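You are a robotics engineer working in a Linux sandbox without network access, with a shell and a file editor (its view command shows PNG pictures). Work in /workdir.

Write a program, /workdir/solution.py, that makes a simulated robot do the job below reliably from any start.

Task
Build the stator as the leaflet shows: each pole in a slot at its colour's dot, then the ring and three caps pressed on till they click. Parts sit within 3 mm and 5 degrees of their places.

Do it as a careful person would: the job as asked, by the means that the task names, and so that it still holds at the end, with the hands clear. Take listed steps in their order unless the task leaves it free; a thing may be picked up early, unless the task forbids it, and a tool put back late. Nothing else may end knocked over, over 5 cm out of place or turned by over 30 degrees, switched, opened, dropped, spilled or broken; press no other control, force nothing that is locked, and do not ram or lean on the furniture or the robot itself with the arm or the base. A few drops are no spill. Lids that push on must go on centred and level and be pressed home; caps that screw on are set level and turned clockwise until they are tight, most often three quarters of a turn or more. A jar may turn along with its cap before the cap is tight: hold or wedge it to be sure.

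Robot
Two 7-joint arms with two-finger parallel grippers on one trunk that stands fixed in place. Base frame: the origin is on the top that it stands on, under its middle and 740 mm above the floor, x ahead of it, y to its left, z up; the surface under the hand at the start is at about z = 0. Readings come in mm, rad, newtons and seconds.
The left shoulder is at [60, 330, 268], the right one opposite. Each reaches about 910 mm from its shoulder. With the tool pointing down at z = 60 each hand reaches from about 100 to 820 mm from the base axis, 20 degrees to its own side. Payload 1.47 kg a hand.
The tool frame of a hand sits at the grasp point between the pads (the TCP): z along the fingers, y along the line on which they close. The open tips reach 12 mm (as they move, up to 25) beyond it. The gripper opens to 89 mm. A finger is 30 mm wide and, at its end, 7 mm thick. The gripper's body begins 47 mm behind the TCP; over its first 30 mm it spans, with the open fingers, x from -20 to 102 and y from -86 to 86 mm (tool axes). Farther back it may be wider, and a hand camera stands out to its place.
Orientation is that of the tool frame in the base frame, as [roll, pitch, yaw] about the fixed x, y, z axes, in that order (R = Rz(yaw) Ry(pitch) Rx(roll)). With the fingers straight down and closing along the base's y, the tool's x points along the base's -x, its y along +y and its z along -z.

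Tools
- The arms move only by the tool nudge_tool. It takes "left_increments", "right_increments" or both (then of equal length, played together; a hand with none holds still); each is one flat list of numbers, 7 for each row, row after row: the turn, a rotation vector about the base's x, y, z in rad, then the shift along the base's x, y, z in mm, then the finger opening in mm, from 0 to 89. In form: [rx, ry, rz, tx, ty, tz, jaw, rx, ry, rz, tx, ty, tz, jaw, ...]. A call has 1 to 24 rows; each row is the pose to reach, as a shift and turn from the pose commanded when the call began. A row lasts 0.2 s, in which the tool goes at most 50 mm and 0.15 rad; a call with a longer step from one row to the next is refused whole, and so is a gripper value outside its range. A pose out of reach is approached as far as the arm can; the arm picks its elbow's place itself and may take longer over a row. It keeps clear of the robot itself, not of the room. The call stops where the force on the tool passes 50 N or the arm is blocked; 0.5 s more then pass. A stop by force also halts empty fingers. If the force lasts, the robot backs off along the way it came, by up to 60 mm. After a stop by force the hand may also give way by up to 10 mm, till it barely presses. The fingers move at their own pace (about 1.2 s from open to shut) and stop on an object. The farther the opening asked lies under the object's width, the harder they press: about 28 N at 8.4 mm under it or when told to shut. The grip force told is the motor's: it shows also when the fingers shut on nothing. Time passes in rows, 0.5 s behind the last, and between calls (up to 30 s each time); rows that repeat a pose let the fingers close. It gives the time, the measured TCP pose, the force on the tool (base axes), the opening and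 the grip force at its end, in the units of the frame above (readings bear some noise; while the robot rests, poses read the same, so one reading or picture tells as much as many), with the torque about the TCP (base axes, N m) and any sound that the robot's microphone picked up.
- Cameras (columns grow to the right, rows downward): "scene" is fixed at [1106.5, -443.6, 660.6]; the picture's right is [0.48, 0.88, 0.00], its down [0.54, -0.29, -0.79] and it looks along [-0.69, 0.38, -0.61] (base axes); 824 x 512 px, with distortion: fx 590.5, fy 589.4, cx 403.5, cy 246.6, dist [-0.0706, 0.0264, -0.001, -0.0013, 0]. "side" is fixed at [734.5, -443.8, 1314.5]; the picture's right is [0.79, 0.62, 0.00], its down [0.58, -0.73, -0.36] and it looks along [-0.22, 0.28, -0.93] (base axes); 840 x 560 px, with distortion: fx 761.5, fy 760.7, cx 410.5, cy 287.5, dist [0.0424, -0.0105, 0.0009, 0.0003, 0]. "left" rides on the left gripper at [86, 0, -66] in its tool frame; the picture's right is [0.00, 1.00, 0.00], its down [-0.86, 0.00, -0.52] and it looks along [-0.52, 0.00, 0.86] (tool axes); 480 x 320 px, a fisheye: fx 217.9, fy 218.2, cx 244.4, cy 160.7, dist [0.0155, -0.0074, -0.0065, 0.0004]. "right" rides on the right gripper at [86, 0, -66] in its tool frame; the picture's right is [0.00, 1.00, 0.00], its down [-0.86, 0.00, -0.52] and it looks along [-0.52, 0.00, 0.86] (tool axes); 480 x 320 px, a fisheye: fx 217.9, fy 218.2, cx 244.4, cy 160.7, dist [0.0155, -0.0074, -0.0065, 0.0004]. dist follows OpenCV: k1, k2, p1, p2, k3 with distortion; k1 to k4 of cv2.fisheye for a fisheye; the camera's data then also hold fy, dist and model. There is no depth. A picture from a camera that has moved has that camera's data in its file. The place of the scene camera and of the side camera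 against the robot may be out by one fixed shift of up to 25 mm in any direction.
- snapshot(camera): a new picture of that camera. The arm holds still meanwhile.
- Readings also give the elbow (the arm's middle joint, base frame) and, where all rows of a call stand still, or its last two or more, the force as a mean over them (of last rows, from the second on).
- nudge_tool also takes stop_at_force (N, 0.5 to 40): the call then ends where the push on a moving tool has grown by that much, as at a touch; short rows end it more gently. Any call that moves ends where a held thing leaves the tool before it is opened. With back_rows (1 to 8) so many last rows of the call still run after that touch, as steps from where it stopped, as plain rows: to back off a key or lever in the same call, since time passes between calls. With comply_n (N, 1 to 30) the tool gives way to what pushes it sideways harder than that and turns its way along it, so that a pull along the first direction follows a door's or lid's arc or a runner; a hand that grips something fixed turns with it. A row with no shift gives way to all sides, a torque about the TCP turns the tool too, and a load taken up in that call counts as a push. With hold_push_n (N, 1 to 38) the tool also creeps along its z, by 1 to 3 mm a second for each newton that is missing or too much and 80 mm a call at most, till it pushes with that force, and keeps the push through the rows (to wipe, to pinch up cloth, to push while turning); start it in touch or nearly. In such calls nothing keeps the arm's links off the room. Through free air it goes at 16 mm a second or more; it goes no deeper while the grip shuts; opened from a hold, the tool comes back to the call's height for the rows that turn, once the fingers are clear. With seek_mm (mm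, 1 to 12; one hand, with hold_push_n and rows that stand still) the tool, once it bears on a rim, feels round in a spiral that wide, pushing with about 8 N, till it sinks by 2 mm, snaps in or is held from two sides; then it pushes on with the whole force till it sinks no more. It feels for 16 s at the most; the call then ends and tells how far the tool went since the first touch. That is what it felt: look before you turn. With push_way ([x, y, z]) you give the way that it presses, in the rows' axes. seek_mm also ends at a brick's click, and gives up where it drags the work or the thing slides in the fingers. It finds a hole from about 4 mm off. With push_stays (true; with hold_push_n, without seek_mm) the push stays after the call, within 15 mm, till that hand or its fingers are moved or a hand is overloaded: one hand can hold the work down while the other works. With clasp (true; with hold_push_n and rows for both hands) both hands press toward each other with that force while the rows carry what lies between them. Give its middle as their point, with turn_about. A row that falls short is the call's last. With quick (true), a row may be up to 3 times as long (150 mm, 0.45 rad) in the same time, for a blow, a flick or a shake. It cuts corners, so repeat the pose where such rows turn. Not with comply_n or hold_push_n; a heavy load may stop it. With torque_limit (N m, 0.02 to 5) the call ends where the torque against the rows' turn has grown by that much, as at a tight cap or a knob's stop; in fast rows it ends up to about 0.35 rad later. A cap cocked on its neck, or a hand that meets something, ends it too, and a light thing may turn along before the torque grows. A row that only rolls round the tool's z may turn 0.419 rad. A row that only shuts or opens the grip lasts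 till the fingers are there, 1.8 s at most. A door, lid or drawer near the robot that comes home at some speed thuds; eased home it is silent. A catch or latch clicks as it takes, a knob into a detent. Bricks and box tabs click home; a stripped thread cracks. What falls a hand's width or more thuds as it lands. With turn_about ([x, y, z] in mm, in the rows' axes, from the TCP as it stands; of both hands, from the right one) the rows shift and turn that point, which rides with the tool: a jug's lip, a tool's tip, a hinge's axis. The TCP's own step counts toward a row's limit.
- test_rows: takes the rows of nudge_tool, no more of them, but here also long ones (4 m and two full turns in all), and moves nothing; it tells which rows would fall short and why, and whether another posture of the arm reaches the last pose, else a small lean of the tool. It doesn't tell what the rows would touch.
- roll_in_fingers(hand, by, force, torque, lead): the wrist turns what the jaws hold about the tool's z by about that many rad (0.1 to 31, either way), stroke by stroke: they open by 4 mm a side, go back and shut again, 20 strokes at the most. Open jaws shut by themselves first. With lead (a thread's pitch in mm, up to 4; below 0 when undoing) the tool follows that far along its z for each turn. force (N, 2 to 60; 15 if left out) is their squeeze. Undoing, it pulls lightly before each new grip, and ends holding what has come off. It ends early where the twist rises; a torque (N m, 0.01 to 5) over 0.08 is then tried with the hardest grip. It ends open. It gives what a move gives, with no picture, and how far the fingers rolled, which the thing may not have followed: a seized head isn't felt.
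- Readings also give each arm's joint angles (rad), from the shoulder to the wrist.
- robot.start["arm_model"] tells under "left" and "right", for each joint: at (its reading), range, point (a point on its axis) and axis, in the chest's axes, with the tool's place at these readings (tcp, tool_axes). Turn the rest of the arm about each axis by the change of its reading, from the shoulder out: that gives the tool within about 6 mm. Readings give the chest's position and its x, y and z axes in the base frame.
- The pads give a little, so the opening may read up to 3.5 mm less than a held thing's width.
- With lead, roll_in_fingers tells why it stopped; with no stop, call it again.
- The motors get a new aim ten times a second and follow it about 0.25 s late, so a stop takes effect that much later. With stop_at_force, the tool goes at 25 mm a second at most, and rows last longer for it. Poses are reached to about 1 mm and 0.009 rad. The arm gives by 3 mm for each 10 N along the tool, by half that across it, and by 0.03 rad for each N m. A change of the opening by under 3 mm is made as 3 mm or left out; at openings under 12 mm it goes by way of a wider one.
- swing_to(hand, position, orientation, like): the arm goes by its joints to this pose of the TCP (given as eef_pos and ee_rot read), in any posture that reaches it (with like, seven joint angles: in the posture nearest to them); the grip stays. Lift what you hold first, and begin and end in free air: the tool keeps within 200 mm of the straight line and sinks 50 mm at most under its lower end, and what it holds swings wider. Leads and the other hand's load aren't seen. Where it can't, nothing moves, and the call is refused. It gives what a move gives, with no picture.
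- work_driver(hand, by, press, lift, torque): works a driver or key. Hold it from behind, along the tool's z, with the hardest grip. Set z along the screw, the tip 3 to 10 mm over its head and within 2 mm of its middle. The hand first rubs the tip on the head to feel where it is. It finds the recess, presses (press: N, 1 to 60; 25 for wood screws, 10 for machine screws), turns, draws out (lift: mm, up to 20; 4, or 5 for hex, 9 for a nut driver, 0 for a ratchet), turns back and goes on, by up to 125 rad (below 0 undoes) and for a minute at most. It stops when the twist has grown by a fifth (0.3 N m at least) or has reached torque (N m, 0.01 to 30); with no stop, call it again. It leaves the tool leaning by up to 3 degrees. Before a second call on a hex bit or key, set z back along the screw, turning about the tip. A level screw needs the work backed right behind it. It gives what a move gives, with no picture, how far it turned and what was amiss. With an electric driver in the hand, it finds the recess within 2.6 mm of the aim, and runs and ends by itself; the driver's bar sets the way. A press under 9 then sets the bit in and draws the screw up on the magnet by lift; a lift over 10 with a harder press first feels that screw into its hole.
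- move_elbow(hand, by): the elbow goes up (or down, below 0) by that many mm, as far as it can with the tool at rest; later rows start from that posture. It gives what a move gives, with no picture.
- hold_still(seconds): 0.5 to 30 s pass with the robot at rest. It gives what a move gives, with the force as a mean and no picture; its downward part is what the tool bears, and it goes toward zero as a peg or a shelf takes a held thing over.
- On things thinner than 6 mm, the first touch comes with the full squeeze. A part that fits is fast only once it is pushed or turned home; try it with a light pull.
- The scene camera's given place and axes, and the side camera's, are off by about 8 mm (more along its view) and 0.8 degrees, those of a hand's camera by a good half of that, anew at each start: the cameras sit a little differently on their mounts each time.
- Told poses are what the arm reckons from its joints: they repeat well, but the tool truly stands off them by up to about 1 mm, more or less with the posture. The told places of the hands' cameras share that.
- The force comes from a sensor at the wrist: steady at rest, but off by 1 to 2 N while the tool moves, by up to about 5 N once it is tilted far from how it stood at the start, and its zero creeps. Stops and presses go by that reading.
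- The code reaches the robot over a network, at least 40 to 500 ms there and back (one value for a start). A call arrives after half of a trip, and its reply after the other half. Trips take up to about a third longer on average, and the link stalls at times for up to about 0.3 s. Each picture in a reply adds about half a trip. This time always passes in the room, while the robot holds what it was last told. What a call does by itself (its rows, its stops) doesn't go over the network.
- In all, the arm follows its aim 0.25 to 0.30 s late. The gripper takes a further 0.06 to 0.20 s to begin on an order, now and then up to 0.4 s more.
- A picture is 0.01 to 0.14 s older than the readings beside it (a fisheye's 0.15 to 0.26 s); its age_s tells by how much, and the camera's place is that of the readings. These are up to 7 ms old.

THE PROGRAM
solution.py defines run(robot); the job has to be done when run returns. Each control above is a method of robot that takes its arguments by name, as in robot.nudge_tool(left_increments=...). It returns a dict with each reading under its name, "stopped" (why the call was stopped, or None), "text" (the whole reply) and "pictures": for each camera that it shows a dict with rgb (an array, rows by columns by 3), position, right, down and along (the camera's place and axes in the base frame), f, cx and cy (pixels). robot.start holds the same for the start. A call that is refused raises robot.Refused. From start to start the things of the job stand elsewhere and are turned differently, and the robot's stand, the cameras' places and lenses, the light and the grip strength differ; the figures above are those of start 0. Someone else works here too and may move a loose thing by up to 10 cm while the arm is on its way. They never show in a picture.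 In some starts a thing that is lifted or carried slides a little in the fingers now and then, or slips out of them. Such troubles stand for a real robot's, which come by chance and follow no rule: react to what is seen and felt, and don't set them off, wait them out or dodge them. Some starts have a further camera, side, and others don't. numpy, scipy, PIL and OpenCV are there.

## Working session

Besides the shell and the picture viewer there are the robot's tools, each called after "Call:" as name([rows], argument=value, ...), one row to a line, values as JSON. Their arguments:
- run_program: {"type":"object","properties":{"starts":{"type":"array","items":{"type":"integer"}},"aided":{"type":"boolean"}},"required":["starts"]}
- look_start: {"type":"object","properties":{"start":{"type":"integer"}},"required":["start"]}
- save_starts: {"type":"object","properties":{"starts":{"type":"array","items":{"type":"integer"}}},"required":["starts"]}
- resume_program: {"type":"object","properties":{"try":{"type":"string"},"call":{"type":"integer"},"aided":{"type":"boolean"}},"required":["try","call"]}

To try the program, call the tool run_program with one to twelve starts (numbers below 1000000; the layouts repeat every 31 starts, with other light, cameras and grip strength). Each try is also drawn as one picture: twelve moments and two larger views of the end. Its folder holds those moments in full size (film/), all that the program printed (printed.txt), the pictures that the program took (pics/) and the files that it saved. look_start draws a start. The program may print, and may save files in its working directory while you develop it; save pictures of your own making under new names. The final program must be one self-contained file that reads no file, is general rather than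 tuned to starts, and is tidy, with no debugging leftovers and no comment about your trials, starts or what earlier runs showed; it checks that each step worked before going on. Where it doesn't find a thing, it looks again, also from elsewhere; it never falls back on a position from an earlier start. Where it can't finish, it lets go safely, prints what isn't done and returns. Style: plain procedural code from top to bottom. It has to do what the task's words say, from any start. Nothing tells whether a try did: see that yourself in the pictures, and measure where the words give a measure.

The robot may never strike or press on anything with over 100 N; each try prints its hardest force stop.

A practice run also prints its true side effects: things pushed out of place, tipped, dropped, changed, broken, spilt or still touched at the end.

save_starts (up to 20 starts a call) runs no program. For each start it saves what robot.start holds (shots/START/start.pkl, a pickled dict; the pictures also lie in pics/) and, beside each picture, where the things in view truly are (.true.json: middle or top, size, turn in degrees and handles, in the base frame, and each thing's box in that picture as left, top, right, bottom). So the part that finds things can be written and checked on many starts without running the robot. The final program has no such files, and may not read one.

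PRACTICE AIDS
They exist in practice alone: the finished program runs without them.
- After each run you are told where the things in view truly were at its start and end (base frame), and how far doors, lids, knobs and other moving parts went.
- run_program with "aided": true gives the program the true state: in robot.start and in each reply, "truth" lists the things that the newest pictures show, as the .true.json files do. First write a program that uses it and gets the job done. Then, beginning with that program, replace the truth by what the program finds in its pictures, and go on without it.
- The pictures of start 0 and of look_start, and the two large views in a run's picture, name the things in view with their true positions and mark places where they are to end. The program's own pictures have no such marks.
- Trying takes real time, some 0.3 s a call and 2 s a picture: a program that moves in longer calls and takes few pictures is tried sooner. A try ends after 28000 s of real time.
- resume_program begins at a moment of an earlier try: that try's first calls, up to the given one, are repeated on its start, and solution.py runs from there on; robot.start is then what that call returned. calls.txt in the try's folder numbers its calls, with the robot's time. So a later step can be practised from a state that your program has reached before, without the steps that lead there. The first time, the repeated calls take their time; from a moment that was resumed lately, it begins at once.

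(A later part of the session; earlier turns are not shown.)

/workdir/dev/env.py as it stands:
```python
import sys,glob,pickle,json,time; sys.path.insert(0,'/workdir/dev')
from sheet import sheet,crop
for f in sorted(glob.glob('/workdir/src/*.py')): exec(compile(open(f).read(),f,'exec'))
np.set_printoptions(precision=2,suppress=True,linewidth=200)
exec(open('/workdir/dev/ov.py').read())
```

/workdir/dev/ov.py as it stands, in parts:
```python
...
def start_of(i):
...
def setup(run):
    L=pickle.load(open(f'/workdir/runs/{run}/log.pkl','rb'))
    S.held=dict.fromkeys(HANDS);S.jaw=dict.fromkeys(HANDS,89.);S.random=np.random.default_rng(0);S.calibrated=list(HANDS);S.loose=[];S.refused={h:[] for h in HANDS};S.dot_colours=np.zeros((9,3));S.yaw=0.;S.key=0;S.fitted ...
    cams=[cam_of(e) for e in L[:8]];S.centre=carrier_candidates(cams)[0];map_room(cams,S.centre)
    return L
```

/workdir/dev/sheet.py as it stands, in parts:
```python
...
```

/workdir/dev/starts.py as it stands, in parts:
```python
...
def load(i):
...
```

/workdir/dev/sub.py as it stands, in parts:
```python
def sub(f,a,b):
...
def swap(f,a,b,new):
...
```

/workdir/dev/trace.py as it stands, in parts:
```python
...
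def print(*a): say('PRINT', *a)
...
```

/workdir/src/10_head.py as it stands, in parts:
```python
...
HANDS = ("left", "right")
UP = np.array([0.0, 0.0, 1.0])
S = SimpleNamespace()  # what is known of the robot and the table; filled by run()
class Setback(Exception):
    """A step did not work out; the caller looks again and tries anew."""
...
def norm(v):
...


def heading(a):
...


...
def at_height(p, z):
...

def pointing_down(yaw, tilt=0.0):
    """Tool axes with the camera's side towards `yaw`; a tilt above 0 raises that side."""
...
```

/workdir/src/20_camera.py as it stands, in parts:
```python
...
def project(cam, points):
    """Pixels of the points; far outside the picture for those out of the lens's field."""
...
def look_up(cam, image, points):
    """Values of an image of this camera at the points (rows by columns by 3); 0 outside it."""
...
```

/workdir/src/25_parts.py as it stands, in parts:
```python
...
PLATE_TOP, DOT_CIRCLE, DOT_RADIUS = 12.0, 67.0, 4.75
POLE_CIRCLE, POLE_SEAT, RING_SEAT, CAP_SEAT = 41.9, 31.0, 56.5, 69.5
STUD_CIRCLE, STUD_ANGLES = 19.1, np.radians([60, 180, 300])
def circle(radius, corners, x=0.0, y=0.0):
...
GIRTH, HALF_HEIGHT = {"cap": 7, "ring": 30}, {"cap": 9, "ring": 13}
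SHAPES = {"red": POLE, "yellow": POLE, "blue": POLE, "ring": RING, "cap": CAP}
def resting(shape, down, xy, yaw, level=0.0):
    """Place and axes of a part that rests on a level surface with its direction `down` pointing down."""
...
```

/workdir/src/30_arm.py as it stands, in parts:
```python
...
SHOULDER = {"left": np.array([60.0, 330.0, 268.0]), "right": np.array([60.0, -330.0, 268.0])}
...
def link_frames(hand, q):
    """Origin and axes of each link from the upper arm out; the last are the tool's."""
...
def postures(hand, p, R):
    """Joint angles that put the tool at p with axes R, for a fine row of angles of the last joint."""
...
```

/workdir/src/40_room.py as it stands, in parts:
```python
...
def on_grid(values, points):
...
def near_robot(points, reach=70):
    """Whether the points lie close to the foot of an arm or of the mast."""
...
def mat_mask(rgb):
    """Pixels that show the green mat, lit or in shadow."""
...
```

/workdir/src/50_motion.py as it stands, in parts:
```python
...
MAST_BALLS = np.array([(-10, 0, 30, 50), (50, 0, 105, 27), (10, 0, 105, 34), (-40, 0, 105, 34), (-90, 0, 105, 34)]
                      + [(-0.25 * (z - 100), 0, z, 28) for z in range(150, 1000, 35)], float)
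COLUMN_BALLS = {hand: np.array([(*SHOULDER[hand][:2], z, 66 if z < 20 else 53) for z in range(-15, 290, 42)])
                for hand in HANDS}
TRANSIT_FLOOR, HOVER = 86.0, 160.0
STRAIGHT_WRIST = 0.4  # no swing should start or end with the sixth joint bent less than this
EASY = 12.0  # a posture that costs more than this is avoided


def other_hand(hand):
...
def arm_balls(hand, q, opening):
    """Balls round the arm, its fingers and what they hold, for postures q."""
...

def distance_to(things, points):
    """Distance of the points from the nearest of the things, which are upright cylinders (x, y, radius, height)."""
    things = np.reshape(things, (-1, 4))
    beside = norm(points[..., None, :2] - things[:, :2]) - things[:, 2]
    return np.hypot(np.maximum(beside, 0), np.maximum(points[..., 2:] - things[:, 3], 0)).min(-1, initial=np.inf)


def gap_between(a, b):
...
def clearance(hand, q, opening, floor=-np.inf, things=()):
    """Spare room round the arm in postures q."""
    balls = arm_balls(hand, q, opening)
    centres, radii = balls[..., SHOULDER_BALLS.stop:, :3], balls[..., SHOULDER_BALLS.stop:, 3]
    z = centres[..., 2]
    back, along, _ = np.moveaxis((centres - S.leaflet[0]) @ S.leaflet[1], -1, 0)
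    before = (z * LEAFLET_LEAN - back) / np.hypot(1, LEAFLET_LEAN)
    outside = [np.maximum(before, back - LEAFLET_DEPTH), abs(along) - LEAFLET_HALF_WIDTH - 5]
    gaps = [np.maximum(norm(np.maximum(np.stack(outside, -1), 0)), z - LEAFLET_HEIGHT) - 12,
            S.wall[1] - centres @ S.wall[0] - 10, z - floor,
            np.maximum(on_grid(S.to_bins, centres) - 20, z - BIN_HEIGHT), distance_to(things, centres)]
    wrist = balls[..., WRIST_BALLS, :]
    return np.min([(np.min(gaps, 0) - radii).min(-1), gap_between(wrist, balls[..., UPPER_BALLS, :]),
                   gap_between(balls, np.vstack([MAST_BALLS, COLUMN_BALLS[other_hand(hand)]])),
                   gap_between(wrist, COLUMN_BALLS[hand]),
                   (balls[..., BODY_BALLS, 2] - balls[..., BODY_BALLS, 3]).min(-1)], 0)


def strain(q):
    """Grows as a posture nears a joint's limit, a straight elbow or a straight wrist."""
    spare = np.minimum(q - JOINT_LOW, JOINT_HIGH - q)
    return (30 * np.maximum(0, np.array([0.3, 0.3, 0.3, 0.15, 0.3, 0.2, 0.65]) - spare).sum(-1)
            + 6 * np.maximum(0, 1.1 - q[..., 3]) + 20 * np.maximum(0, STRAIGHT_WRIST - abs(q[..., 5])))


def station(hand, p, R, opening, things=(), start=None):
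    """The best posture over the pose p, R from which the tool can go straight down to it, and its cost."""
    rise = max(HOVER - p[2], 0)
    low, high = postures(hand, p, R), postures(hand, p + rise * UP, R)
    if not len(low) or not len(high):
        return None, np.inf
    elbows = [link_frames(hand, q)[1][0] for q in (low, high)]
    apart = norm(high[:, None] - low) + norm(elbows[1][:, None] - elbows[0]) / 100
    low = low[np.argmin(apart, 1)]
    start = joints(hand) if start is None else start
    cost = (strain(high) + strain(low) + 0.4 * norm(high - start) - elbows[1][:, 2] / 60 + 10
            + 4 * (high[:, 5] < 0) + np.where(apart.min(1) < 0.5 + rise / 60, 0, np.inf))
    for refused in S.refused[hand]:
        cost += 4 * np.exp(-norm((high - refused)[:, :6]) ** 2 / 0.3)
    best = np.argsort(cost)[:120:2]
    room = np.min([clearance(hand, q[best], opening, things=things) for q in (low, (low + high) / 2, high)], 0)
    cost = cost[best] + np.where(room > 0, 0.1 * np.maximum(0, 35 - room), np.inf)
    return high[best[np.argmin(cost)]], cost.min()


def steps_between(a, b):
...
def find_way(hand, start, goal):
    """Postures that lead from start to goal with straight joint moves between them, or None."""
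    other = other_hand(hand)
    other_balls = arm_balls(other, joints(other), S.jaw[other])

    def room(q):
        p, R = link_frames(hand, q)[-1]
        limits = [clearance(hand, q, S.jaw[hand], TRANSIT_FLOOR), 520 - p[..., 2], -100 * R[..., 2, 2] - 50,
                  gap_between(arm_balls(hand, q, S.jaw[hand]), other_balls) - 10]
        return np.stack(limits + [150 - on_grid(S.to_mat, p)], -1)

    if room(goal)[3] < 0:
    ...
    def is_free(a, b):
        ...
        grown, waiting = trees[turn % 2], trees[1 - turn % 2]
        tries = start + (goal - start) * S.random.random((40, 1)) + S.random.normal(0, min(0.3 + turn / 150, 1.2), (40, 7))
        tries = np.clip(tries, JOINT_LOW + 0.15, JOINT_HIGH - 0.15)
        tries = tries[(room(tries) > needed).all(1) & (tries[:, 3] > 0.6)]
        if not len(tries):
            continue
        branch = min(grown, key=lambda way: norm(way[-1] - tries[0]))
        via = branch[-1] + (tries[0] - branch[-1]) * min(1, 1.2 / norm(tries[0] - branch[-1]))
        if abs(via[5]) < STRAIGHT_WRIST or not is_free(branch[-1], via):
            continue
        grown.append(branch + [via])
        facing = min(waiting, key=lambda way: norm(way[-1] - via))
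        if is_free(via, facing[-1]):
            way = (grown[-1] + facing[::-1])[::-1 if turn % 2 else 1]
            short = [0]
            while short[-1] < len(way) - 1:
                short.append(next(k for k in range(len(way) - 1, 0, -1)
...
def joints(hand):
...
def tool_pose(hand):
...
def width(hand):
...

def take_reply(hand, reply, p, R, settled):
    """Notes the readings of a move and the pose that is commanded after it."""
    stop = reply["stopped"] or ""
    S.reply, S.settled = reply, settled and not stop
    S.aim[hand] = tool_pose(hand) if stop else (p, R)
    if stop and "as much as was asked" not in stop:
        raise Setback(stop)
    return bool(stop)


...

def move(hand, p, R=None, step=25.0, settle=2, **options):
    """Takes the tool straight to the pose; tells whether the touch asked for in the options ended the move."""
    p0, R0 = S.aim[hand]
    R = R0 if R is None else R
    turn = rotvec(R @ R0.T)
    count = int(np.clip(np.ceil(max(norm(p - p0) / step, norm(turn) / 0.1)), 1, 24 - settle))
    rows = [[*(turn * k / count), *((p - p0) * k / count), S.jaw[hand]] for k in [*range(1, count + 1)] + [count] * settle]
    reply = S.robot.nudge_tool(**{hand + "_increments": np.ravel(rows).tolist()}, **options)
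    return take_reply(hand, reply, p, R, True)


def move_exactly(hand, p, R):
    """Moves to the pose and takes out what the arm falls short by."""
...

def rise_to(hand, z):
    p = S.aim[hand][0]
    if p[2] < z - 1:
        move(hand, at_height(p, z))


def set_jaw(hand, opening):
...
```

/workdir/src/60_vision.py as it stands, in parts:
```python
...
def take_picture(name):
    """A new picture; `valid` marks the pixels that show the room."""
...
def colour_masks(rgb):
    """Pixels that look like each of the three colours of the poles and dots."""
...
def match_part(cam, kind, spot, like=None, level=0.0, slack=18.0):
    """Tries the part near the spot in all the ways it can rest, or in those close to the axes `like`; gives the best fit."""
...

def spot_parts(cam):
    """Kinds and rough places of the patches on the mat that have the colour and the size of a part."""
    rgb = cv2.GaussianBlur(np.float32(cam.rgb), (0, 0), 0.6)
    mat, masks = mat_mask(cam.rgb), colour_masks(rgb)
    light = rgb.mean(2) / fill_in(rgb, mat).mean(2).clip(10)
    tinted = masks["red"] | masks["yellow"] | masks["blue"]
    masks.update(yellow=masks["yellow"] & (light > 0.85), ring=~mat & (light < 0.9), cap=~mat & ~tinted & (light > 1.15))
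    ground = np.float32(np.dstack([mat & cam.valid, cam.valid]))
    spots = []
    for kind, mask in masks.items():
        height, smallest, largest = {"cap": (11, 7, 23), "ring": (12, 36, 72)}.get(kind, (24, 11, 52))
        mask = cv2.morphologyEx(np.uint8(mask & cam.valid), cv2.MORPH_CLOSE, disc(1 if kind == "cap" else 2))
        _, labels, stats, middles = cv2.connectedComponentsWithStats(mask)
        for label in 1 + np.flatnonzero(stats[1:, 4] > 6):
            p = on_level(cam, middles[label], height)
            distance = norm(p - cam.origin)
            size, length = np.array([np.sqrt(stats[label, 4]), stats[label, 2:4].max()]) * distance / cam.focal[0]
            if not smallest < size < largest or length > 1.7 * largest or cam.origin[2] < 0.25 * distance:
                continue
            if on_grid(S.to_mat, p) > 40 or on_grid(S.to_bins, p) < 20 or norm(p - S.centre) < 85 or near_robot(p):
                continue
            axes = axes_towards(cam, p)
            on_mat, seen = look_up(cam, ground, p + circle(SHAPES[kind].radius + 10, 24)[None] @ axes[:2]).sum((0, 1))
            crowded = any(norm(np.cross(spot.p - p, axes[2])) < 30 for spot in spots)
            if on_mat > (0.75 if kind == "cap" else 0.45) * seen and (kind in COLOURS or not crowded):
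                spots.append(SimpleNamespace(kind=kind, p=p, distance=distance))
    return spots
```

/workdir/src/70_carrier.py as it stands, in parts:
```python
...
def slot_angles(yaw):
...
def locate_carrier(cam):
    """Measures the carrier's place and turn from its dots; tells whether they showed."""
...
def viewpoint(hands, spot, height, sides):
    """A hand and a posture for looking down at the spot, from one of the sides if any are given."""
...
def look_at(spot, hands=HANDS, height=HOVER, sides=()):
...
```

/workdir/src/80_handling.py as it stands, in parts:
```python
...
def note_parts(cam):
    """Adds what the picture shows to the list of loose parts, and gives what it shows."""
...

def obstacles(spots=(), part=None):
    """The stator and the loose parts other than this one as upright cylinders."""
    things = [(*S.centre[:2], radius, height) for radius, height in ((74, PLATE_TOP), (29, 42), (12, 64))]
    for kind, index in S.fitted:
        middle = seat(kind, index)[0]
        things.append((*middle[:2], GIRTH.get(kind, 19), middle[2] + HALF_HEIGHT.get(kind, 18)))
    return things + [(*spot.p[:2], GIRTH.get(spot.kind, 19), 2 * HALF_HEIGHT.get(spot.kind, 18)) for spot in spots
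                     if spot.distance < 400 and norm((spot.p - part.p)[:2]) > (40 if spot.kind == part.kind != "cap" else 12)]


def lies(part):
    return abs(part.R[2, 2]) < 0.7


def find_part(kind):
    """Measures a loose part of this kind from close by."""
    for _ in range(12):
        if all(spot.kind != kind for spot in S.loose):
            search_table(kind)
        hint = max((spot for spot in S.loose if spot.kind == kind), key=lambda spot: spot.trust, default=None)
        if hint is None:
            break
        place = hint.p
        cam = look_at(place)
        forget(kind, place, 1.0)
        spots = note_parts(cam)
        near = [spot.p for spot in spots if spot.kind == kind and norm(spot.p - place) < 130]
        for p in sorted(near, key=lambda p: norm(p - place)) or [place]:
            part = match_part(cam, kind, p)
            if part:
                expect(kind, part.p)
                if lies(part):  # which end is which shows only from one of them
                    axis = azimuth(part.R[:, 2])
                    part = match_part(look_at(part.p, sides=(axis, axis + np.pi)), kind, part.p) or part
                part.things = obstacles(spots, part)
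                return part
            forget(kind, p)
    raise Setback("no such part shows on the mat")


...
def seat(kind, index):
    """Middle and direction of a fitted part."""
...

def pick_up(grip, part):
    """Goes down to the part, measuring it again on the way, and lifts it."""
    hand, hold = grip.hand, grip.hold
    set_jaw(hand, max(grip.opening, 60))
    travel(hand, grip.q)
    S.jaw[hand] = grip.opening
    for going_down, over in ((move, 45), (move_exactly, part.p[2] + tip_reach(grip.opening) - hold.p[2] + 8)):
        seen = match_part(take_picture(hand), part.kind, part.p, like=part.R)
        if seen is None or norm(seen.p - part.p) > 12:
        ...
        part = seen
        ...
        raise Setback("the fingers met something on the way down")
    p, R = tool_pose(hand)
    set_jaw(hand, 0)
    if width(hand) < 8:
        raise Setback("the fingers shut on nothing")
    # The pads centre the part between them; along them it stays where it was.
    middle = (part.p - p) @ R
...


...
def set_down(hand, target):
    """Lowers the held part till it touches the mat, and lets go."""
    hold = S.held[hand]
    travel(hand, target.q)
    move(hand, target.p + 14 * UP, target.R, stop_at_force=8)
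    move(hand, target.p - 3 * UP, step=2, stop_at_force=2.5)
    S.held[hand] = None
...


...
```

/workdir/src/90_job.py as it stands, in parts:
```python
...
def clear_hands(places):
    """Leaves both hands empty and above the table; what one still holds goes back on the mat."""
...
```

```bash
cd /workdir; awk '$1>=95 && $1<=108' runs/013_start26/trace.txt | cut -c1-200; sed -n 100,108p runs/013_start26/calls.txt; cat > dev/t23.py <<'E'
exec(open('dev/env.py').read())
def state(run,n):
    L=setup(run);C=pickle.load(open(f'runs/{run}/calls.pkl','rb'))
    S.reply=[c for c in C if c[0]<=n][-1][4];S.jaw={h:max(70,width(h)) for h in HANDS};print({h:(joints(h),tool_pose(h)[0]) for h in HANDS},S.leaflet[0])
    return L
def room(hand,q):
    other=other_hand(hand);ob=arm_balls(other,joints(other),S.jaw[other])
    p, R = link_frames(hand, q)[-1]
    return np.stack([clearance(hand, q, S.jaw[hand], TRANSIT_FLOOR), 520 - p[..., 2], -100 * R[..., 2, 2] - 50,gap_between(arm_balls(hand, q, S.jaw[hand]), ob) - 10,150 - on_grid(S.to_mat, p)],-1)
if __name__=='__main__':
    state('013_start26',101)
    for spot in ((136,61,15),(175,247,15)):
      for _ in range(3):
        h,q=viewpoint(HANDS,np.array(spot),HOVER,());t=time.time();w=find_way(h,joints(h),q)
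        print(h,q,link_frames(h,q)[-1][0],room(h,q),room(h,joints(h)),room(h,steps_between(joints(h),q)).min(0),w and len(w),round(time.time()-t,1))
    state('013_start20',303)
    for spot in ((291,468,15),(101,224,15),(430,46,15)):
        h,q=viewpoint(HANDS,np.array(spot),HOVER,());t=time.time();w=find_way(h,joints(h),q)
        print(h,q,link_frames(h,q)[-1][0],room(h,q),room(h,joints(h)),room(h,steps_between(joints(h),q)).min(0),w and len(w),round(time.time()-t,1))
    print(room('left',joints('left')))
E
python dev/t23.py
```

```text
  99    top 74.4
 100 install -> ==== red 3 clock 136.8
 102 PRINT red: there is no free way for the right arm; trying again.
 105 PRINT red: there is no free way for the right arm; trying again.
 107 PRINT red: there is no free way for the right arm; trying again.
100 136.8 s nudge_tool
101 139.7 s nudge_tool
102 142.8 s swing_to
103 143.9 s hold_still
104 148.8 s swing_to
105 151.5 s swing_to
106 152.6 s hold_still
107 156.8 s swing_to
108 157.8 s hold_still
{'left': (array([-1.67, -0.36, -0.34,  2.05, -0.12,  1.43,  0.12]), array([-129. ,  659.8,  339.7])), 'right': (array([ 0.99,  0.17,  0.2 ,  2.04, -0.04,  0.93,  0.77]), array([249.9, 129.4, 159.7]))} [475. 120.   0.]
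right [ 1.12 -0.15  0.25  2.41  0.05  0.88  0.53] [136.  61. 160.] [ 57.23 360.    50.   112.86 150.  ] [ 56.99 360.23  50.   111.34 113.03] [ 56.99 356.17  50.   101.53 113.03] 1 0.0
right [ 1.26 -0.15  0.12  2.41  0.02  0.88 -0.02] [136.  61. 160.] [ 53.63 360.    50.   109.03 150.  ] [ 56.99 360.23  50.   111.34 113.03] [ 53.63 357.05  50.   100.69 111.02] 1 0.0
right [ 1.11 -0.15  0.26  2.41  0.05  0.88  1.25] [136.  61. 160.] [ 57.23 360.    50.   112.86 150.  ] [ 56.99 360.23  50.   111.34 113.03] [ 56.99 356.07  50.   101.64 113.03] 1 0.0
right [ 1.24  0.46  0.17  1.63 -0.08  1.06 -0.22] [175. 247. 160.] [ 30.04 360.    50.   -31.8  150.  ] [ 56.99 360.23  50.   111.34 113.03] [ 30.04 357.29  50.   -31.8  113.03] None 0.0
right [ 1.27  0.46  0.13  1.63 -0.07  1.06  1.15] [175. 247. 160.] [ 30.06 360.    50.   -19.74 150.  ] [ 56.99 360.23  50.   111.34 113.03] [ 30.06 357.24  50.   -19.74 113.03] None 0.0
right [ 1.39  0.46 -0.02  1.63  0.01  1.06  2.35] [175. 247. 160.] [ 21.66 360.    50.   -30.67 150.  ] [ 56.99 360.23  50.   111.34 113.03] [ 21.66 357.84  49.99 -30.67 113.03] None 0.0
{'left': (array([ 0.13, -0.34, -0.11,  2.05, -0.04,  1.42,  0.03]), array([440.2, 330.3, 340.3])), 'right': (array([ 1.29,  0.68, -0.  ,  1.27,  0.  ,  1.19,  1.18]), array([241.8, 292.9, 160.2]))} [495. 330.   0.]
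left [-0.49 -0.65 -0.05  2.81 -0.03  0.98  0.82] [291. 468. 160.] [ 57.23 360.    50.   -15.11 150.  ] [138.54 179.33  50.    54.19 150.  ] [ 57.23 179.33  50.   -15.11 150.  ] None 0.0
right [ 1.54  0.35 -0.05  1.79  0.02  1.    2.08] [101. 224. 160.] [  0.73 360.    50.   -68.18 150.  ] [ 57.22 359.98  50.    54.19 117.05] [ -7.86 357.17  50.   -68.18 112.05] None 0.0
right [ 0.97  0.26 -0.19  1.92  0.06  0.97  1.23] [430.  46. 160.] [ 57.23 360.    50.   149.56 150.  ] [ 57.22 359.98  50.    54.19 117.05] [ 57.22 355.46  49.99  42.62 110.05] 1 0.0
[138.54 179.33  50.    54.19 150.  ]
```

```bash
cd /workdir; python - <<'E'
import pickle
C=pickle.load(open('runs/013_start2/calls.pkl','rb'))
print([c for c in C if c[0]==602][0][4].keys())
print([c for c in C if c[0]==602][0][4].get('heard'))
E
cat dev/sub.py; python - <<'E'
exec(open('/workdir/dev/env.py').read())
ims=[]
for i in (1,4,9,13,17,22,26,30):
    s,T=start_of(i);import json
    t=[t for t in json.load(open(f'/workdir/shots/{i}/pics/000_scene.true.json'))['things'] if 'stator leaflet' in t['name']]
    best=None
    for c in s['pictures']:
        for t in json.load(open(f'/workdir/shots/{i}/pics/000_{c}.true.json'))['things']:
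            if 'stator leaflet' in t['name']:
                l,tp,r,b=t['box'];a=(r-l)*(b-tp)*(3 if c in HANDS else 1)
                if best is None or a>best[0]: best=(a,s['pictures'][c]['rgb'][max(tp,0):b,max(l,0):r])
    if best: ims.append(cv2.resize(best[1],(330,300),interpolation=cv2.INTER_CUBIC))
ims+= [ims[0]*0]*(8-len(ims))
cv2.imwrite('/workdir/view/a.png',np.vstack([np.hstack(ims[:4]),np.hstack(ims[4:])])[...,::-1])
E
```

```text
dict_keys(['stopped', 'clock', 'left_eef_pos', 'left_ee_rot', 'left_contact_force', 'left_mean force', 'left_torque', 'left_width', 'left_finger_force', 'left_joint angles', 'left_elbow', 'right_eef_pos', 'right_ee_rot', 'right_contact_force', 'right_mean force', 'right_torque', 'right_width', 'right_finger_force', 'right_joint angles', 'right_elbow', "left joints allow a turn about the tool's z of", 'chest position', 'chest axes', 'heard'])
snap
def sub(f,a,b):
    f='/workdir/src/'+f if '/' not in f else f
    s=open(f).read();assert s.count(a)>=1,(f,a);open(f,'w').write(s.replace(a,b))
def swap(f,a,b,new):
    f='/workdir/src/'+f;s=open(f).read();i=s.index(a);j=s.index(b,i+1) if b else len(s);open(f,'w').write(s[:i]+new+s[j:])
```

View /workdir/view/a.png

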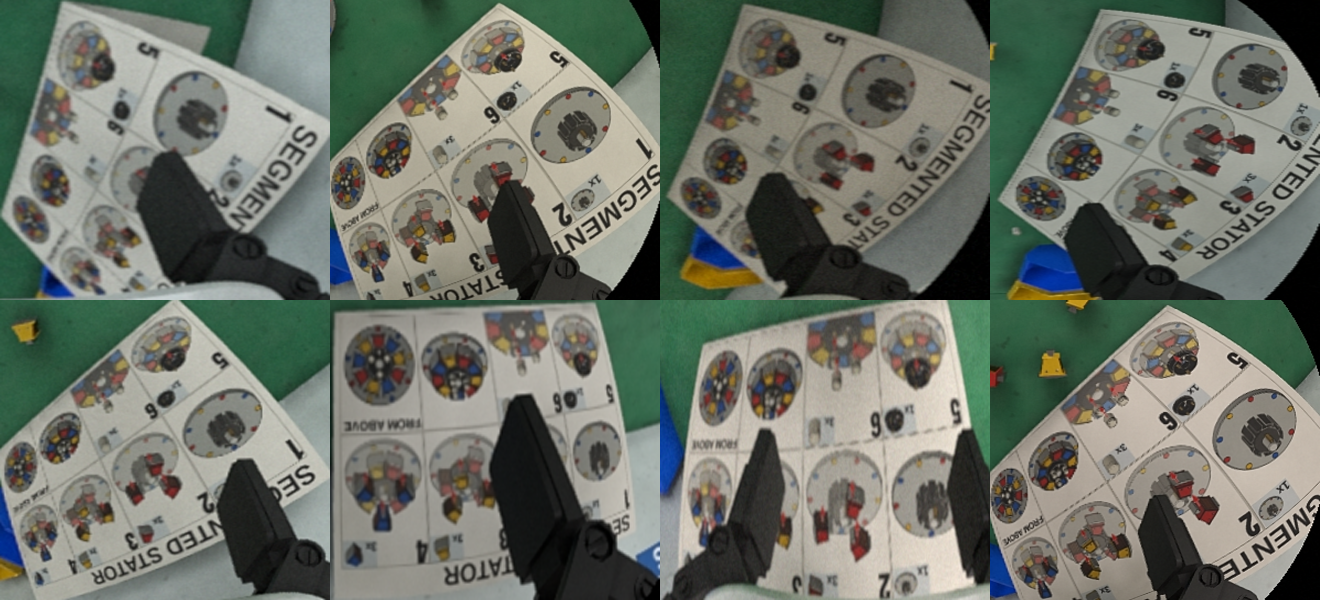

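```bash
cd /workdir; cp -r src dev/src_013; python - <<'E'
exec(open('dev/sub.py').read())
F='50_motion.py'
sub(F,'''COLUMN_BALLS = {hand: np.array([(*SHOULDER[hand][:2], z, 66 if z < 20 else 53) for z in range(-15, 290, 42)])
                for hand in HANDS}
TRANSIT_FLOOR, HOVER = 86.0, 160.0
STRAIGHT_WRIST = 0.4  # no swing should start or end with the sixth joint bent less than this
''','''COLUMN_BALLS = {hand: np.array([(*SHOULDER[hand][:2], z, 66 if z < 20 else 53) for z in range(-15, 290, 42)])
                for hand in HANDS}
# The room that an arm needs wherever it rests.
RESTING_BALLS = {hand: np.vstack([COLUMN_BALLS[hand], (*SHOULDER[hand], 88), (*SHOULDER[hand] + 90 * UP, 75)])
                 for hand in HANDS}
TRANSIT_FLOOR, HOVER = 86.0, 160.0
''')
sub(F,"np.vstack([MAST_BALLS, COLUMN_BALLS[other_hand(hand)]])","np.vstack([MAST_BALLS, RESTING_BALLS[other_hand(hand)]])")
sub(F,"20 * np.maximum(0, STRAIGHT_WRIST - abs(q[..., 5])))\n",'''20 * np.maximum(0, 0.4 - abs(q[..., 5])))


def effort(hand, q, start):
    """Cost of going from `start` to postures q; a high elbow is liked, postures near those that failed are not."""
    cost = strain(q) + 0.4 * norm(q - start) + 10 - link_frames(hand, q)[1][0][:, 2] / 60 + 4 * (q[:, 5] < 0)
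    return cost + sum(4 * np.exp(-norm((q - failed)[:, :6]) ** 2 / 0.5) for failed in S.failed[hand])
''')
swap(F,"    start = joints(hand) if start is None","    best = np.argsort(cost)",'''    cost = (effort(hand, high, joints(hand) if start is None else start) + strain(low)
            + np.where(apart.min(1) < 0.5 + rise / 60, 0, np.inf))
''')
sub(F,"if abs(via[5]) < STRAIGHT_WRIST or not is_free(branch[-1], via):","if not is_free(branch[-1], via):")
swap(F,"def take_reply","def move(",'''def take_reply(hand, reply, p, R, settled, expected="as much as was asked"):
    """Notes a move's readings, the clicks heard and the pose commanded after it; tells whether it ended as `expected`."""
    stop, heard = reply["stopped"] or "", reply.get("heard") or ""
    S.reply, S.settled = reply, settled and not stop
    S.clicks += heard.count("snap") + heard.count("click") - heard.count("pop")
    S.aim[hand] = tool_pose(hand) if stop else (p, R)
    if stop and (expected not in stop or "left the tool" in stop):
        raise Setback(stop)
    return bool(stop)


def swing(hand, q, halvings=3):
    """Goes to the posture by the joints; a step that the robot refuses is made in two halves."""
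    p, R = link_frames(hand, q)[-1]
    try:
        reply = S.robot.swing_to(hand=hand, position=p.tolist(), like=q.tolist(),
                                 orientation=Rotation.from_matrix(R).as_euler("xyz").tolist())
    except S.robot.Refused as refusal:
        if not halvings:
            raise Setback(f"the {hand} arm cannot swing there ({refusal})")
        swing(hand, (joints(hand) + q) / 2, halvings - 1)
        return swing(hand, q, halvings - 1)
    take_reply(hand, reply, p, R, False)


def follow_way(hand, goal):
    """Goes to the posture on a free way, in swings short enough to keep to it; tells whether there was one."""
    way = find_way(hand, joints(hand), goal)
    S.failed[hand].append(goal)
    for a, b in zip([joints(hand)] + way, way) if way else []:
        through_straight_wrist = 4 * (min(a[5], b[5]) < 0.3 and max(a[5], b[5]) > -0.3)
        count = int(max(norm((b - a)[:6]), through_straight_wrist * abs(b[5] - a[5]))) + 1
        for q in np.linspace(a, b, count + 1)[1:]:
            swing(hand, q)
    if way:
        S.failed[hand].pop()
    return bool(way)


def balls_now(hand):
    return arm_balls(hand, joints(hand), S.jaw[hand])


def step_aside(hand, busy):
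    """Takes the arm to a resting pose well away from the balls `busy`."""
    spots = [(at_height(SHOULDER[hand] + reach * heading(yaw), 340), yaw)
             for yaw in np.radians(np.arange(-120, 121, 15)) for reach in (290, 380)]
    q = np.vstack([postures(hand, p, pointing_down(yaw))[::3] for p, yaw in spots if on_grid(S.to_mat, p) < 140])
    q = q[effort(hand, q, joints(hand)) < EASY]
    q = q[clearance(hand, q, S.jaw[hand]) > 20]
    gaps = np.array([gap_between(balls, busy) for balls in arm_balls(hand, q, S.jaw[hand])])
    for _ in range(3):
        if not len(q) or follow_way(hand, q[np.argmin(effort(hand, q, joints(hand)) - 2 * np.sqrt(gaps.clip(0, 150)))]):
            return


def travel(hand, goal):
    """Goes to the posture. The other arm makes room; if that is not enough, this one first draws back."""
    other = other_hand(hand)
    for draw_back in (False, True):
        if draw_back:
            step_aside(hand, balls_now(other))
        busy = arm_balls(hand, np.linspace(joints(hand), goal, 6), S.jaw[hand]).reshape(-1, 4)
        if gap_between(balls_now(other), busy) < 70:
            step_aside(other, busy)
        if follow_way(hand, goal):
            return
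    raise Setback(f"there is no free way for the {hand} arm")


''')
swap(F,"    other = other_hand(hand)\n    other_balls","\n    def room(q)",'''    other_balls = balls_now(other_hand(hand))
''')
sub(F,'''def balls_now(hand):
    return arm_balls(hand, joints(hand), S.jaw[hand])


''','')
sub(F,'''def distance_to(''','''def balls_now(hand):
    return arm_balls(hand, joints(hand), S.jaw[hand])


def distance_to(''')
sub(F,'''def rise_to(hand, z):
    p = S.aim[hand][0]
    if p[2] < z - 1:
        move(hand, at_height(p, z))
''','''def push_down(hand, force, **options):
    reply = S.robot.nudge_tool(**{hand + "_increments": [0, 0, 0, 0, 0, 0, S.jaw[hand]] * 12}, hold_push_n=force, **options)
    stopped = take_reply(hand, reply, *S.aim[hand], False, expected="")
    S.aim[hand] = tool_pose(hand)
    return stopped


def press(hand, force, **seeking):
    """Pushes straight down, giving way to the sides or feeling round as asked, then eases off."""
    if not push_down(hand, force, **(seeking or {"comply_n": 2})):
        push_down(hand, 2, comply_n=2)


def rise_to(hand, z):
    p = S.aim[hand][0]
    if p[2] < z - 1:
        move(hand, at_height(p, z))
        if norm(tool_pose(hand)[0] - S.aim[hand][0]) > 1.5:  # a push has left its mark on the commanded pose
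            S.aim[hand] = tool_pose(hand)
''')
E
sed -i 's/S\.refused/S.failed/' src/90_job.py dev/ov.py; sed -i 's/S.fitted=\[\]/S.fitted=[];S.clicks=0/' dev/ov.py
cat > dev/t24.py <<'E'
exec(open('dev/t23.py').read().split("if __name__")[0])
def swing(hand,q,halvings=3): S.reply=dict(S.reply);S.reply[hand+'_joint angles']=q;print('   swing',hand,q,link_frames(hand,q)[-1][0])
for run,n,spots in (('013_start26',101,((175,247,15),(142,166,15),(136,61,15),(115,-112,15),(190,346,15))),('013_start20',303,((291,468,15),(101,224,15),(430,46,15)))):
    state(run,n)
    for spot in spots:
        t=time.time();h,q=viewpoint(HANDS,np.array(spot),HOVER,());print(spot,h,link_frames(h,q)[-1][0]);travel(h,q);print(round(time.time()-t,1))
E
python dev/t24.py
```

```text
{'left': (array([-1.67, -0.36, -0.34,  2.05, -0.12,  1.43,  0.12]), array([-129. ,  659.8,  339.7])), 'right': (array([ 0.99,  0.17,  0.2 ,  2.04, -0.04,  0.93,  0.77]), array([249.9, 129.4, 159.7]))} [475. 120.   0.]
(175, 247, 15) right [232.74 230.68 160.  ]
   swing left [-0.91 -0.37 -0.39  2.05 -0.14  1.43  0.13] [126.57 704.   340.57]
   swing left [-0.15 -0.38 -0.45  2.05 -0.16  1.43  0.15] [351.14 573.93 340.62]
   swing left [ 0.62 -0.39 -0.5   2.05 -0.18  1.44  0.17] [440. 330. 340.]
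   swing right [ 1.2   0.45  0.09  1.64 -0.04  1.05  1.58] [232.74 230.68 160.  ]
5.8
(142, 166, 15) right [142. 166. 160.]
   swing left [ 0.88 -0.39 -0.5   2.05 -0.18  1.44  0.17] [427.05 231.65 340.  ]
   swing right [ 1.14  0.19  0.28  2.02 -0.06  0.94  0.35] [142. 166. 160.]
5.6
(136, 61, 15) right [136.  61. 160.]
   swing left [ 0.88 -0.39 -0.5   2.05 -0.18  1.44  0.17] [427.05 231.65 340.  ]
   swing right [ 1.1  -0.15  0.27  2.41  0.05  0.88  1.25] [136.  61. 160.]
4.2
(115, -112, 15) left [ 115. -112.  160.]
   swing right [ 1.25 -0.46 -0.33  2.21 -0.27  1.26  0.91] [334.42 -61.79 326.08]
   swing right [ 1.39 -0.78 -0.94  2.01 -0.6   1.64  0.58] [ 440. -330.  340.]
   swing left [ 0.57 -0.19  0.34  2.15 -0.1   1.17  0.55] [335.98   8.34 260.06]
   swing left [ 0.27  0.01  1.18  2.24 -0.01  0.89  0.92] [ 115. -112.  160.]
1.8
(190, 346, 15) left [249.99 346.96 160.  ]
   swing left [ 0.09 -0.53  0.59  2.62 -0.01  1.06  0.42] [322.02 179.74 177.89]
   swing left [-0.09 -1.08  0.    3.    0.    1.22 -0.08] [249.99 346.96 160.  ]
1.5
{'left': (array([ 0.13, -0.34, -0.11,  2.05, -0.04,  1.42,  0.03]), array([440.2, 330.3, 340.3])), 'right': (array([ 1.29,  0.68, -0.  ,  1.27,  0.  ,  1.19,  1.18]), array([241.8, 292.9, 160.2]))} [495. 330.   0.]
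(291, 468, 15) left [291. 468. 160.]
   swing right [ 1.17  0.18 -0.    1.66  0.    1.3   0.59] [268.11 157.1  285.29]
   swing right [ 1.05 -0.33 -0.    2.06  0.    1.42  0.  ] [250.    -0.91 340.  ]
   swing left [-0.18 -0.49 -0.08  2.43 -0.04  1.2   0.43] [380.24 418.25 252.48]
   swing left [-0.49 -0.65 -0.05  2.81 -0.03  0.98  0.82] [291. 468. 160.]
2.7
(101, 224, 15) right [150.77 190.49 160.  ]
   swing left [ 0.3  -0.54 -0.35  2.43 -0.15  1.22  0.54] [389.01 360.97 258.44]
   swing left [ 1.08 -0.44 -0.65  2.05 -0.26  1.46  0.25] [427.05 231.65 340.  ]
   swing right [ 1.46  0.26 -0.07  1.91  0.02  0.97  1.98] [150.77 190.49 160.  ]
4.6
(430, 46, 15) right [430.  46. 160.]
   swing left [ 1.13 -0.58 -0.84  2.03 -0.42  1.52  0.4 ] [440. 330. 340.]
   swing right [ 1.01  0.27 -0.23  1.92  0.07  0.97  1.4 ] [430.  46. 160.]
2.3
```

```bash
cd /workdir; python - <<'E'
exec(open('dev/sub.py').read())
F='50_motion.py'
swap(F,"def step_aside","def travel",'''def resting_postures(hand):
    """Easy postures with the hand high over the mat."""
    spots = [(at_height(SHOULDER[hand] + reach * heading(yaw), 340), yaw)
             for yaw in np.radians(np.arange(-120, 121, 15)) for reach in (290, 380)]
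    q = np.vstack([postures(hand, p, pointing_down(yaw))[::4] for p, yaw in spots if on_grid(S.to_mat, p) < 140])
    q = q[effort(hand, q, q) < 0.6 * EASY]
    return q[clearance(hand, q, 89) > 20]


def step_aside(hand, busy):
    """Takes the arm to a resting posture well away from the balls `busy`."""
    q = S.resting[hand]
    gaps = np.array([gap_between(balls, busy) for balls in arm_balls(hand, q, S.jaw[hand])])
    for _ in range(3):
        if not len(q) or follow_way(hand, q[np.argmin(effort(hand, q, joints(hand)) - 2 * np.sqrt(gaps.clip(0, 150)))]):
            return


''')
sub(F,'''def push_down(''','''def roll_and_look(hand):
    """Pictures from all round, taken by rolling the tool about its own axis."""
    cams = []
    for q7 in np.copysign(2.4, joints(hand)[6]) * np.linspace(1, -1, 4):
        q = np.r_[joints(hand)[:6], q7]
        if not S.resting or clearance(hand, steps_between(joints(hand), q), 89).min() > 0:
            swing(hand, q)
            cams.append(take_picture(hand))
    return cams


def push_down(''') if 0 else None
F='80_handling.py'
swap(F,"def obstacles","def lies",'''def cylinder(kind, p):
    """An upright cylinder (x, y, radius, height) round an upright part with its middle at p."""
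    return (*p[:2], GIRTH.get(kind, 19), p[2] + HALF_HEIGHT.get(kind, 18))


def obstacles(spots=(), part=None):
    """The stator and the loose parts other than this one."""
    return ([(*S.centre[:2], radius, height) for radius, height in (PLATE, HUB, SHAFT)]
            + [cylinder(kind, seat(kind, index)[0]) for kind, index in S.fitted]
            + [cylinder(spot.kind, at_height(spot.p, HALF_HEIGHT.get(spot.kind, 18))) for spot in spots
               if spot.distance < 400 and norm((spot.p - part.p)[:2]) > (40 if spot.kind == part.kind != "cap" else 12)])


''')
sub('25_parts.py','''POLE_CIRCLE, POLE_SEAT''','''PLATE, HUB, SHAFT = (74.0, PLATE_TOP), (29.0, 42.0), (12.0, 64.0)  # radius and height
POLE_CIRCLE, POLE_SEAT''')
sub(F,'''def lies(part):
    return abs(part.R[2, 2]) < 0.7


def find_part(kind):
    """Measures a loose part of this kind from close by."""''','''def lies(part):
    return abs(part.R[2, 2]) < 0.7


def find_part(kind):
    """Measures a part of this kind on the mat from close by; None if none shows."""''')
sub(F,'''            part = match_part(cam, kind, p)
            if part:
''','''            part = match_part(cam, kind, p) if off_carrier(p) else None
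            if part and off_carrier(part.p):
''')
sub(F,'''    raise Setback("no such part shows on the mat")
''','''    return None
''')
sub('60_vision.py',"or norm(p - S.centre) < 85 or near_robot(p)","or not off_carrier(p) or near_robot(p)")
sub('60_vision.py','''def spot_parts(cam):''','''def off_carrier(p):
    return norm((p - S.centre)[:2]) > PLATE[0] + 6


def spot_parts(cam):''')
sub(F,'''    p, R = tool_pose(hand)
    set_jaw(hand, 0)
    if width(hand) < 8:
        raise Setback("the fingers shut on nothing")
''','''    p, R = tool_pose(hand)
    shut_on_part(hand)
''')
sub(F,'''def pick_up(''','''def shut_on_part(hand):
    opening = S.jaw[hand]
    set_jaw(hand, 0)
    if width(hand) < 8:
        set_jaw(hand, opening)
        raise Setback("the fingers shut on nothing")


def pick_up(''')
sub(F,'''    """Lowers the held part till it touches the mat, and lets go."""
    hold = S.held[hand]
''','''    """Lowers the held part till it touches the mat, and lets go."""
    hold = S.held[hand]
    if not np.isfinite(target.cost):
        raise Setback("there is no free place for the part")
''')
open('src/85_strays.py','w').write('''# ---------------------------------------------------------------- parts that have fallen on the stator

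def silhouettes(cam, things):
    """Pixels that upright cylinders (x, y, radius, top, bottom) cover."""
    mask = np.zeros(cam.rgb.shape[:2], np.uint8)
    for x, y, radius, *ends in things:
        rims = np.vstack([np.c_[circle(radius, 16, x, y), np.full(16, z)] for z in ends])
        cv2.fillConvexPoly(mask, cv2.convexHull(np.int32(np.round(project(cam, rims)))), 1)
    return mask > 0


def signs_of(cam, kind):
    """How much each pixel speaks for a part of this kind that does not belong to the stator."""
    rgb, mat = cv2.GaussianBlur(np.float32(cam.rgb), (0, 0), 0.6), mat_mask(cam.rgb)
    masks, light = colour_masks(rgb), rgb.mean(2) / np.median(rgb[mat].mean(1))
    plain = ~(mat | masks["red"] | masks["yellow"] | masks["blue"]) & cam.valid
    fitted = [(*cylinder(kind, seat(kind, index)[0]), seat(kind, index)[0][2] - HALF_HEIGHT.get(kind, 18))
              for other, index in S.fitted if other == kind]
    shaft, poles = (*S.centre[:2], SHAFT[0] + 2, SHAFT[1], HUB[1]), POLE_SEAT + 17
    tops = silhouettes(cam, [(*S.centre[:2], POLE_CIRCLE + 12, poles)])
    if kind == "ring":
        return (plain & (light < 0.75)) * np.where(silhouettes(cam, [(*S.centre[:2], *HUB, poles)]), 0.5, 1.0)
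    if kind == "cap":
        weight = np.where(silhouettes(cam, [(*S.centre[:2], *PLATE)]) & ~tops, 0.1, 1.0)
        return (plain & (light > 1.3) & ~silhouettes(cam, fitted + [shaft])) * weight
    dots = [(*(S.centre + DOT_CIRCLE * heading(angle))[:2], DOT_RADIUS + 2.5, PLATE_TOP) for angle in slot_angles(S.yaw)]
    return masks[kind] & cam.valid & ~silhouettes(cam, fitted + dots + [shaft] * (kind == "yellow"))


def find_stray(cams, kind):
    """The point over the carrier where the views agree best on such a part, and how strongly."""
    across = np.arange(-90, 91, 2.5)
    points = S.centre + np.stack(np.meshgrid(across, across, np.arange(15, 90, 4), indexing="ij"), -1).reshape(len(across) ** 2, -1, 3)
    votes = np.mean([np.sqrt(look_up(cam, cv2.GaussianBlur(np.float32(signs_of(cam, kind)), (0, 0), 0.4 * SHAPES[kind].radius), points))
                     for cam in cams], 0) * (norm((points - S.centre)[..., :2]) < 90)
    return points.reshape(-1, 3)[np.argmax(votes)], votes.max()


def plan_pinch(kind, p):
    """A grip from above, as deep as the stator lets the fingers go and shut, on a part at p that lies any way."""
    narrowest, openings = {"cap": (10, (36, 28)), "ring": (48, (89, 78))}.get(kind, (20, (64, 54, 44)))
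    things, options = np.array(obstacles()), []
    for yaw in np.radians(np.arange(0, 360, 15)):
        for opening in openings:
            for along in (0, -6, 6, -12, 12):
                R, middle = pointing_down(yaw), p + along * heading(yaw)
                swept = np.array([(x, side * y, 0) for x in np.linspace(-16, 16, 9) for side in (-1, 1)
                                  for y in np.arange(narrowest / 2, opening / 2 + 10, 3)]) @ R.T + middle
                under = (norm(swept[:, None, :2] - things[:, :2]) < things[:, 2]).any(0)
                tips = max(things[under, 3].max(initial=0) + 2, p[2] - 16)
                cost = max(tips - p[2] + 10, 0) + abs(along) / 3 + (openings[0] - opening) / 3 + 3 * S.random.random()
                options.append((cost, at_height(middle, tips + 25), R, opening))
    grips = []
    for cost, p, R, opening in sorted(options, key=lambda option: option[0])[:40]:
        for hand in S.calibrated:
            q, reach = station(hand, p, R, opening)
            grips.append(SimpleNamespace(cost=cost + reach / 2, hand=hand, q=q, p=p, R=R, opening=opening))
    return min(grips, key=lambda grip: grip.cost)


def clear_stator(kind, places, sure):
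    """Looks at the stator from all sides and puts such a part on the mat if one lies on it; `sure` if it is nowhere else."""
    cams = []
    for yaw in np.radians(np.arange(0, 360, 90)) + S.random.random():
        try:
            cams.append(look_at(S.centre, S.calibrated, sides=(yaw,)))
        except Setback as setback:
            print(f"No look from that side: {setback}.")
            continue
        locate_carrier(cams[-1])
        note_parts(cams[-1])
    if len(cams) < 2:
        raise Setback("the stator cannot be seen")
    p, votes = find_stray(cams, kind)
    if votes < (0.15 if sure else 0.75 if kind == "ring" else 0.3):
        return
    grip = plan_pinch(kind, p)
    hand = grip.hand
    if not np.isfinite(grip.cost):
        raise Setback("no hand reaches the part on the stator")
    set_jaw(hand, grip.opening)
    travel(hand, grip.q)
    move_exactly(hand, at_height(grip.p, 125), grip.R)
    if move(hand, grip.p, step=4, stop_at_force=4):
        move(hand, S.aim[hand][0] + 1.5 * UP)
    shut_on_part(hand)
    if move(hand, S.aim[hand][0] + 40 * UP, step=3, stop_at_force=5):
        set_jaw(hand, grip.opening)
        raise Setback("the part on the stator does not come free")
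    S.held[hand] = SimpleNamespace(kind=kind, p=np.array([0, 0, 24 - HALF_HEIGHT.get(kind, 18)]), R=pointing_down(0), width=width(hand))
    clear_hands(places)
''')
E
cat dev/held.py | head -5
```

```text
exec(open('dev/env.py').read())
import sys
L=pickle.load(open(f'runs/{sys.argv[1]}/log.pkl','rb'));last=None
for e in L:
    h=e['cam']
```

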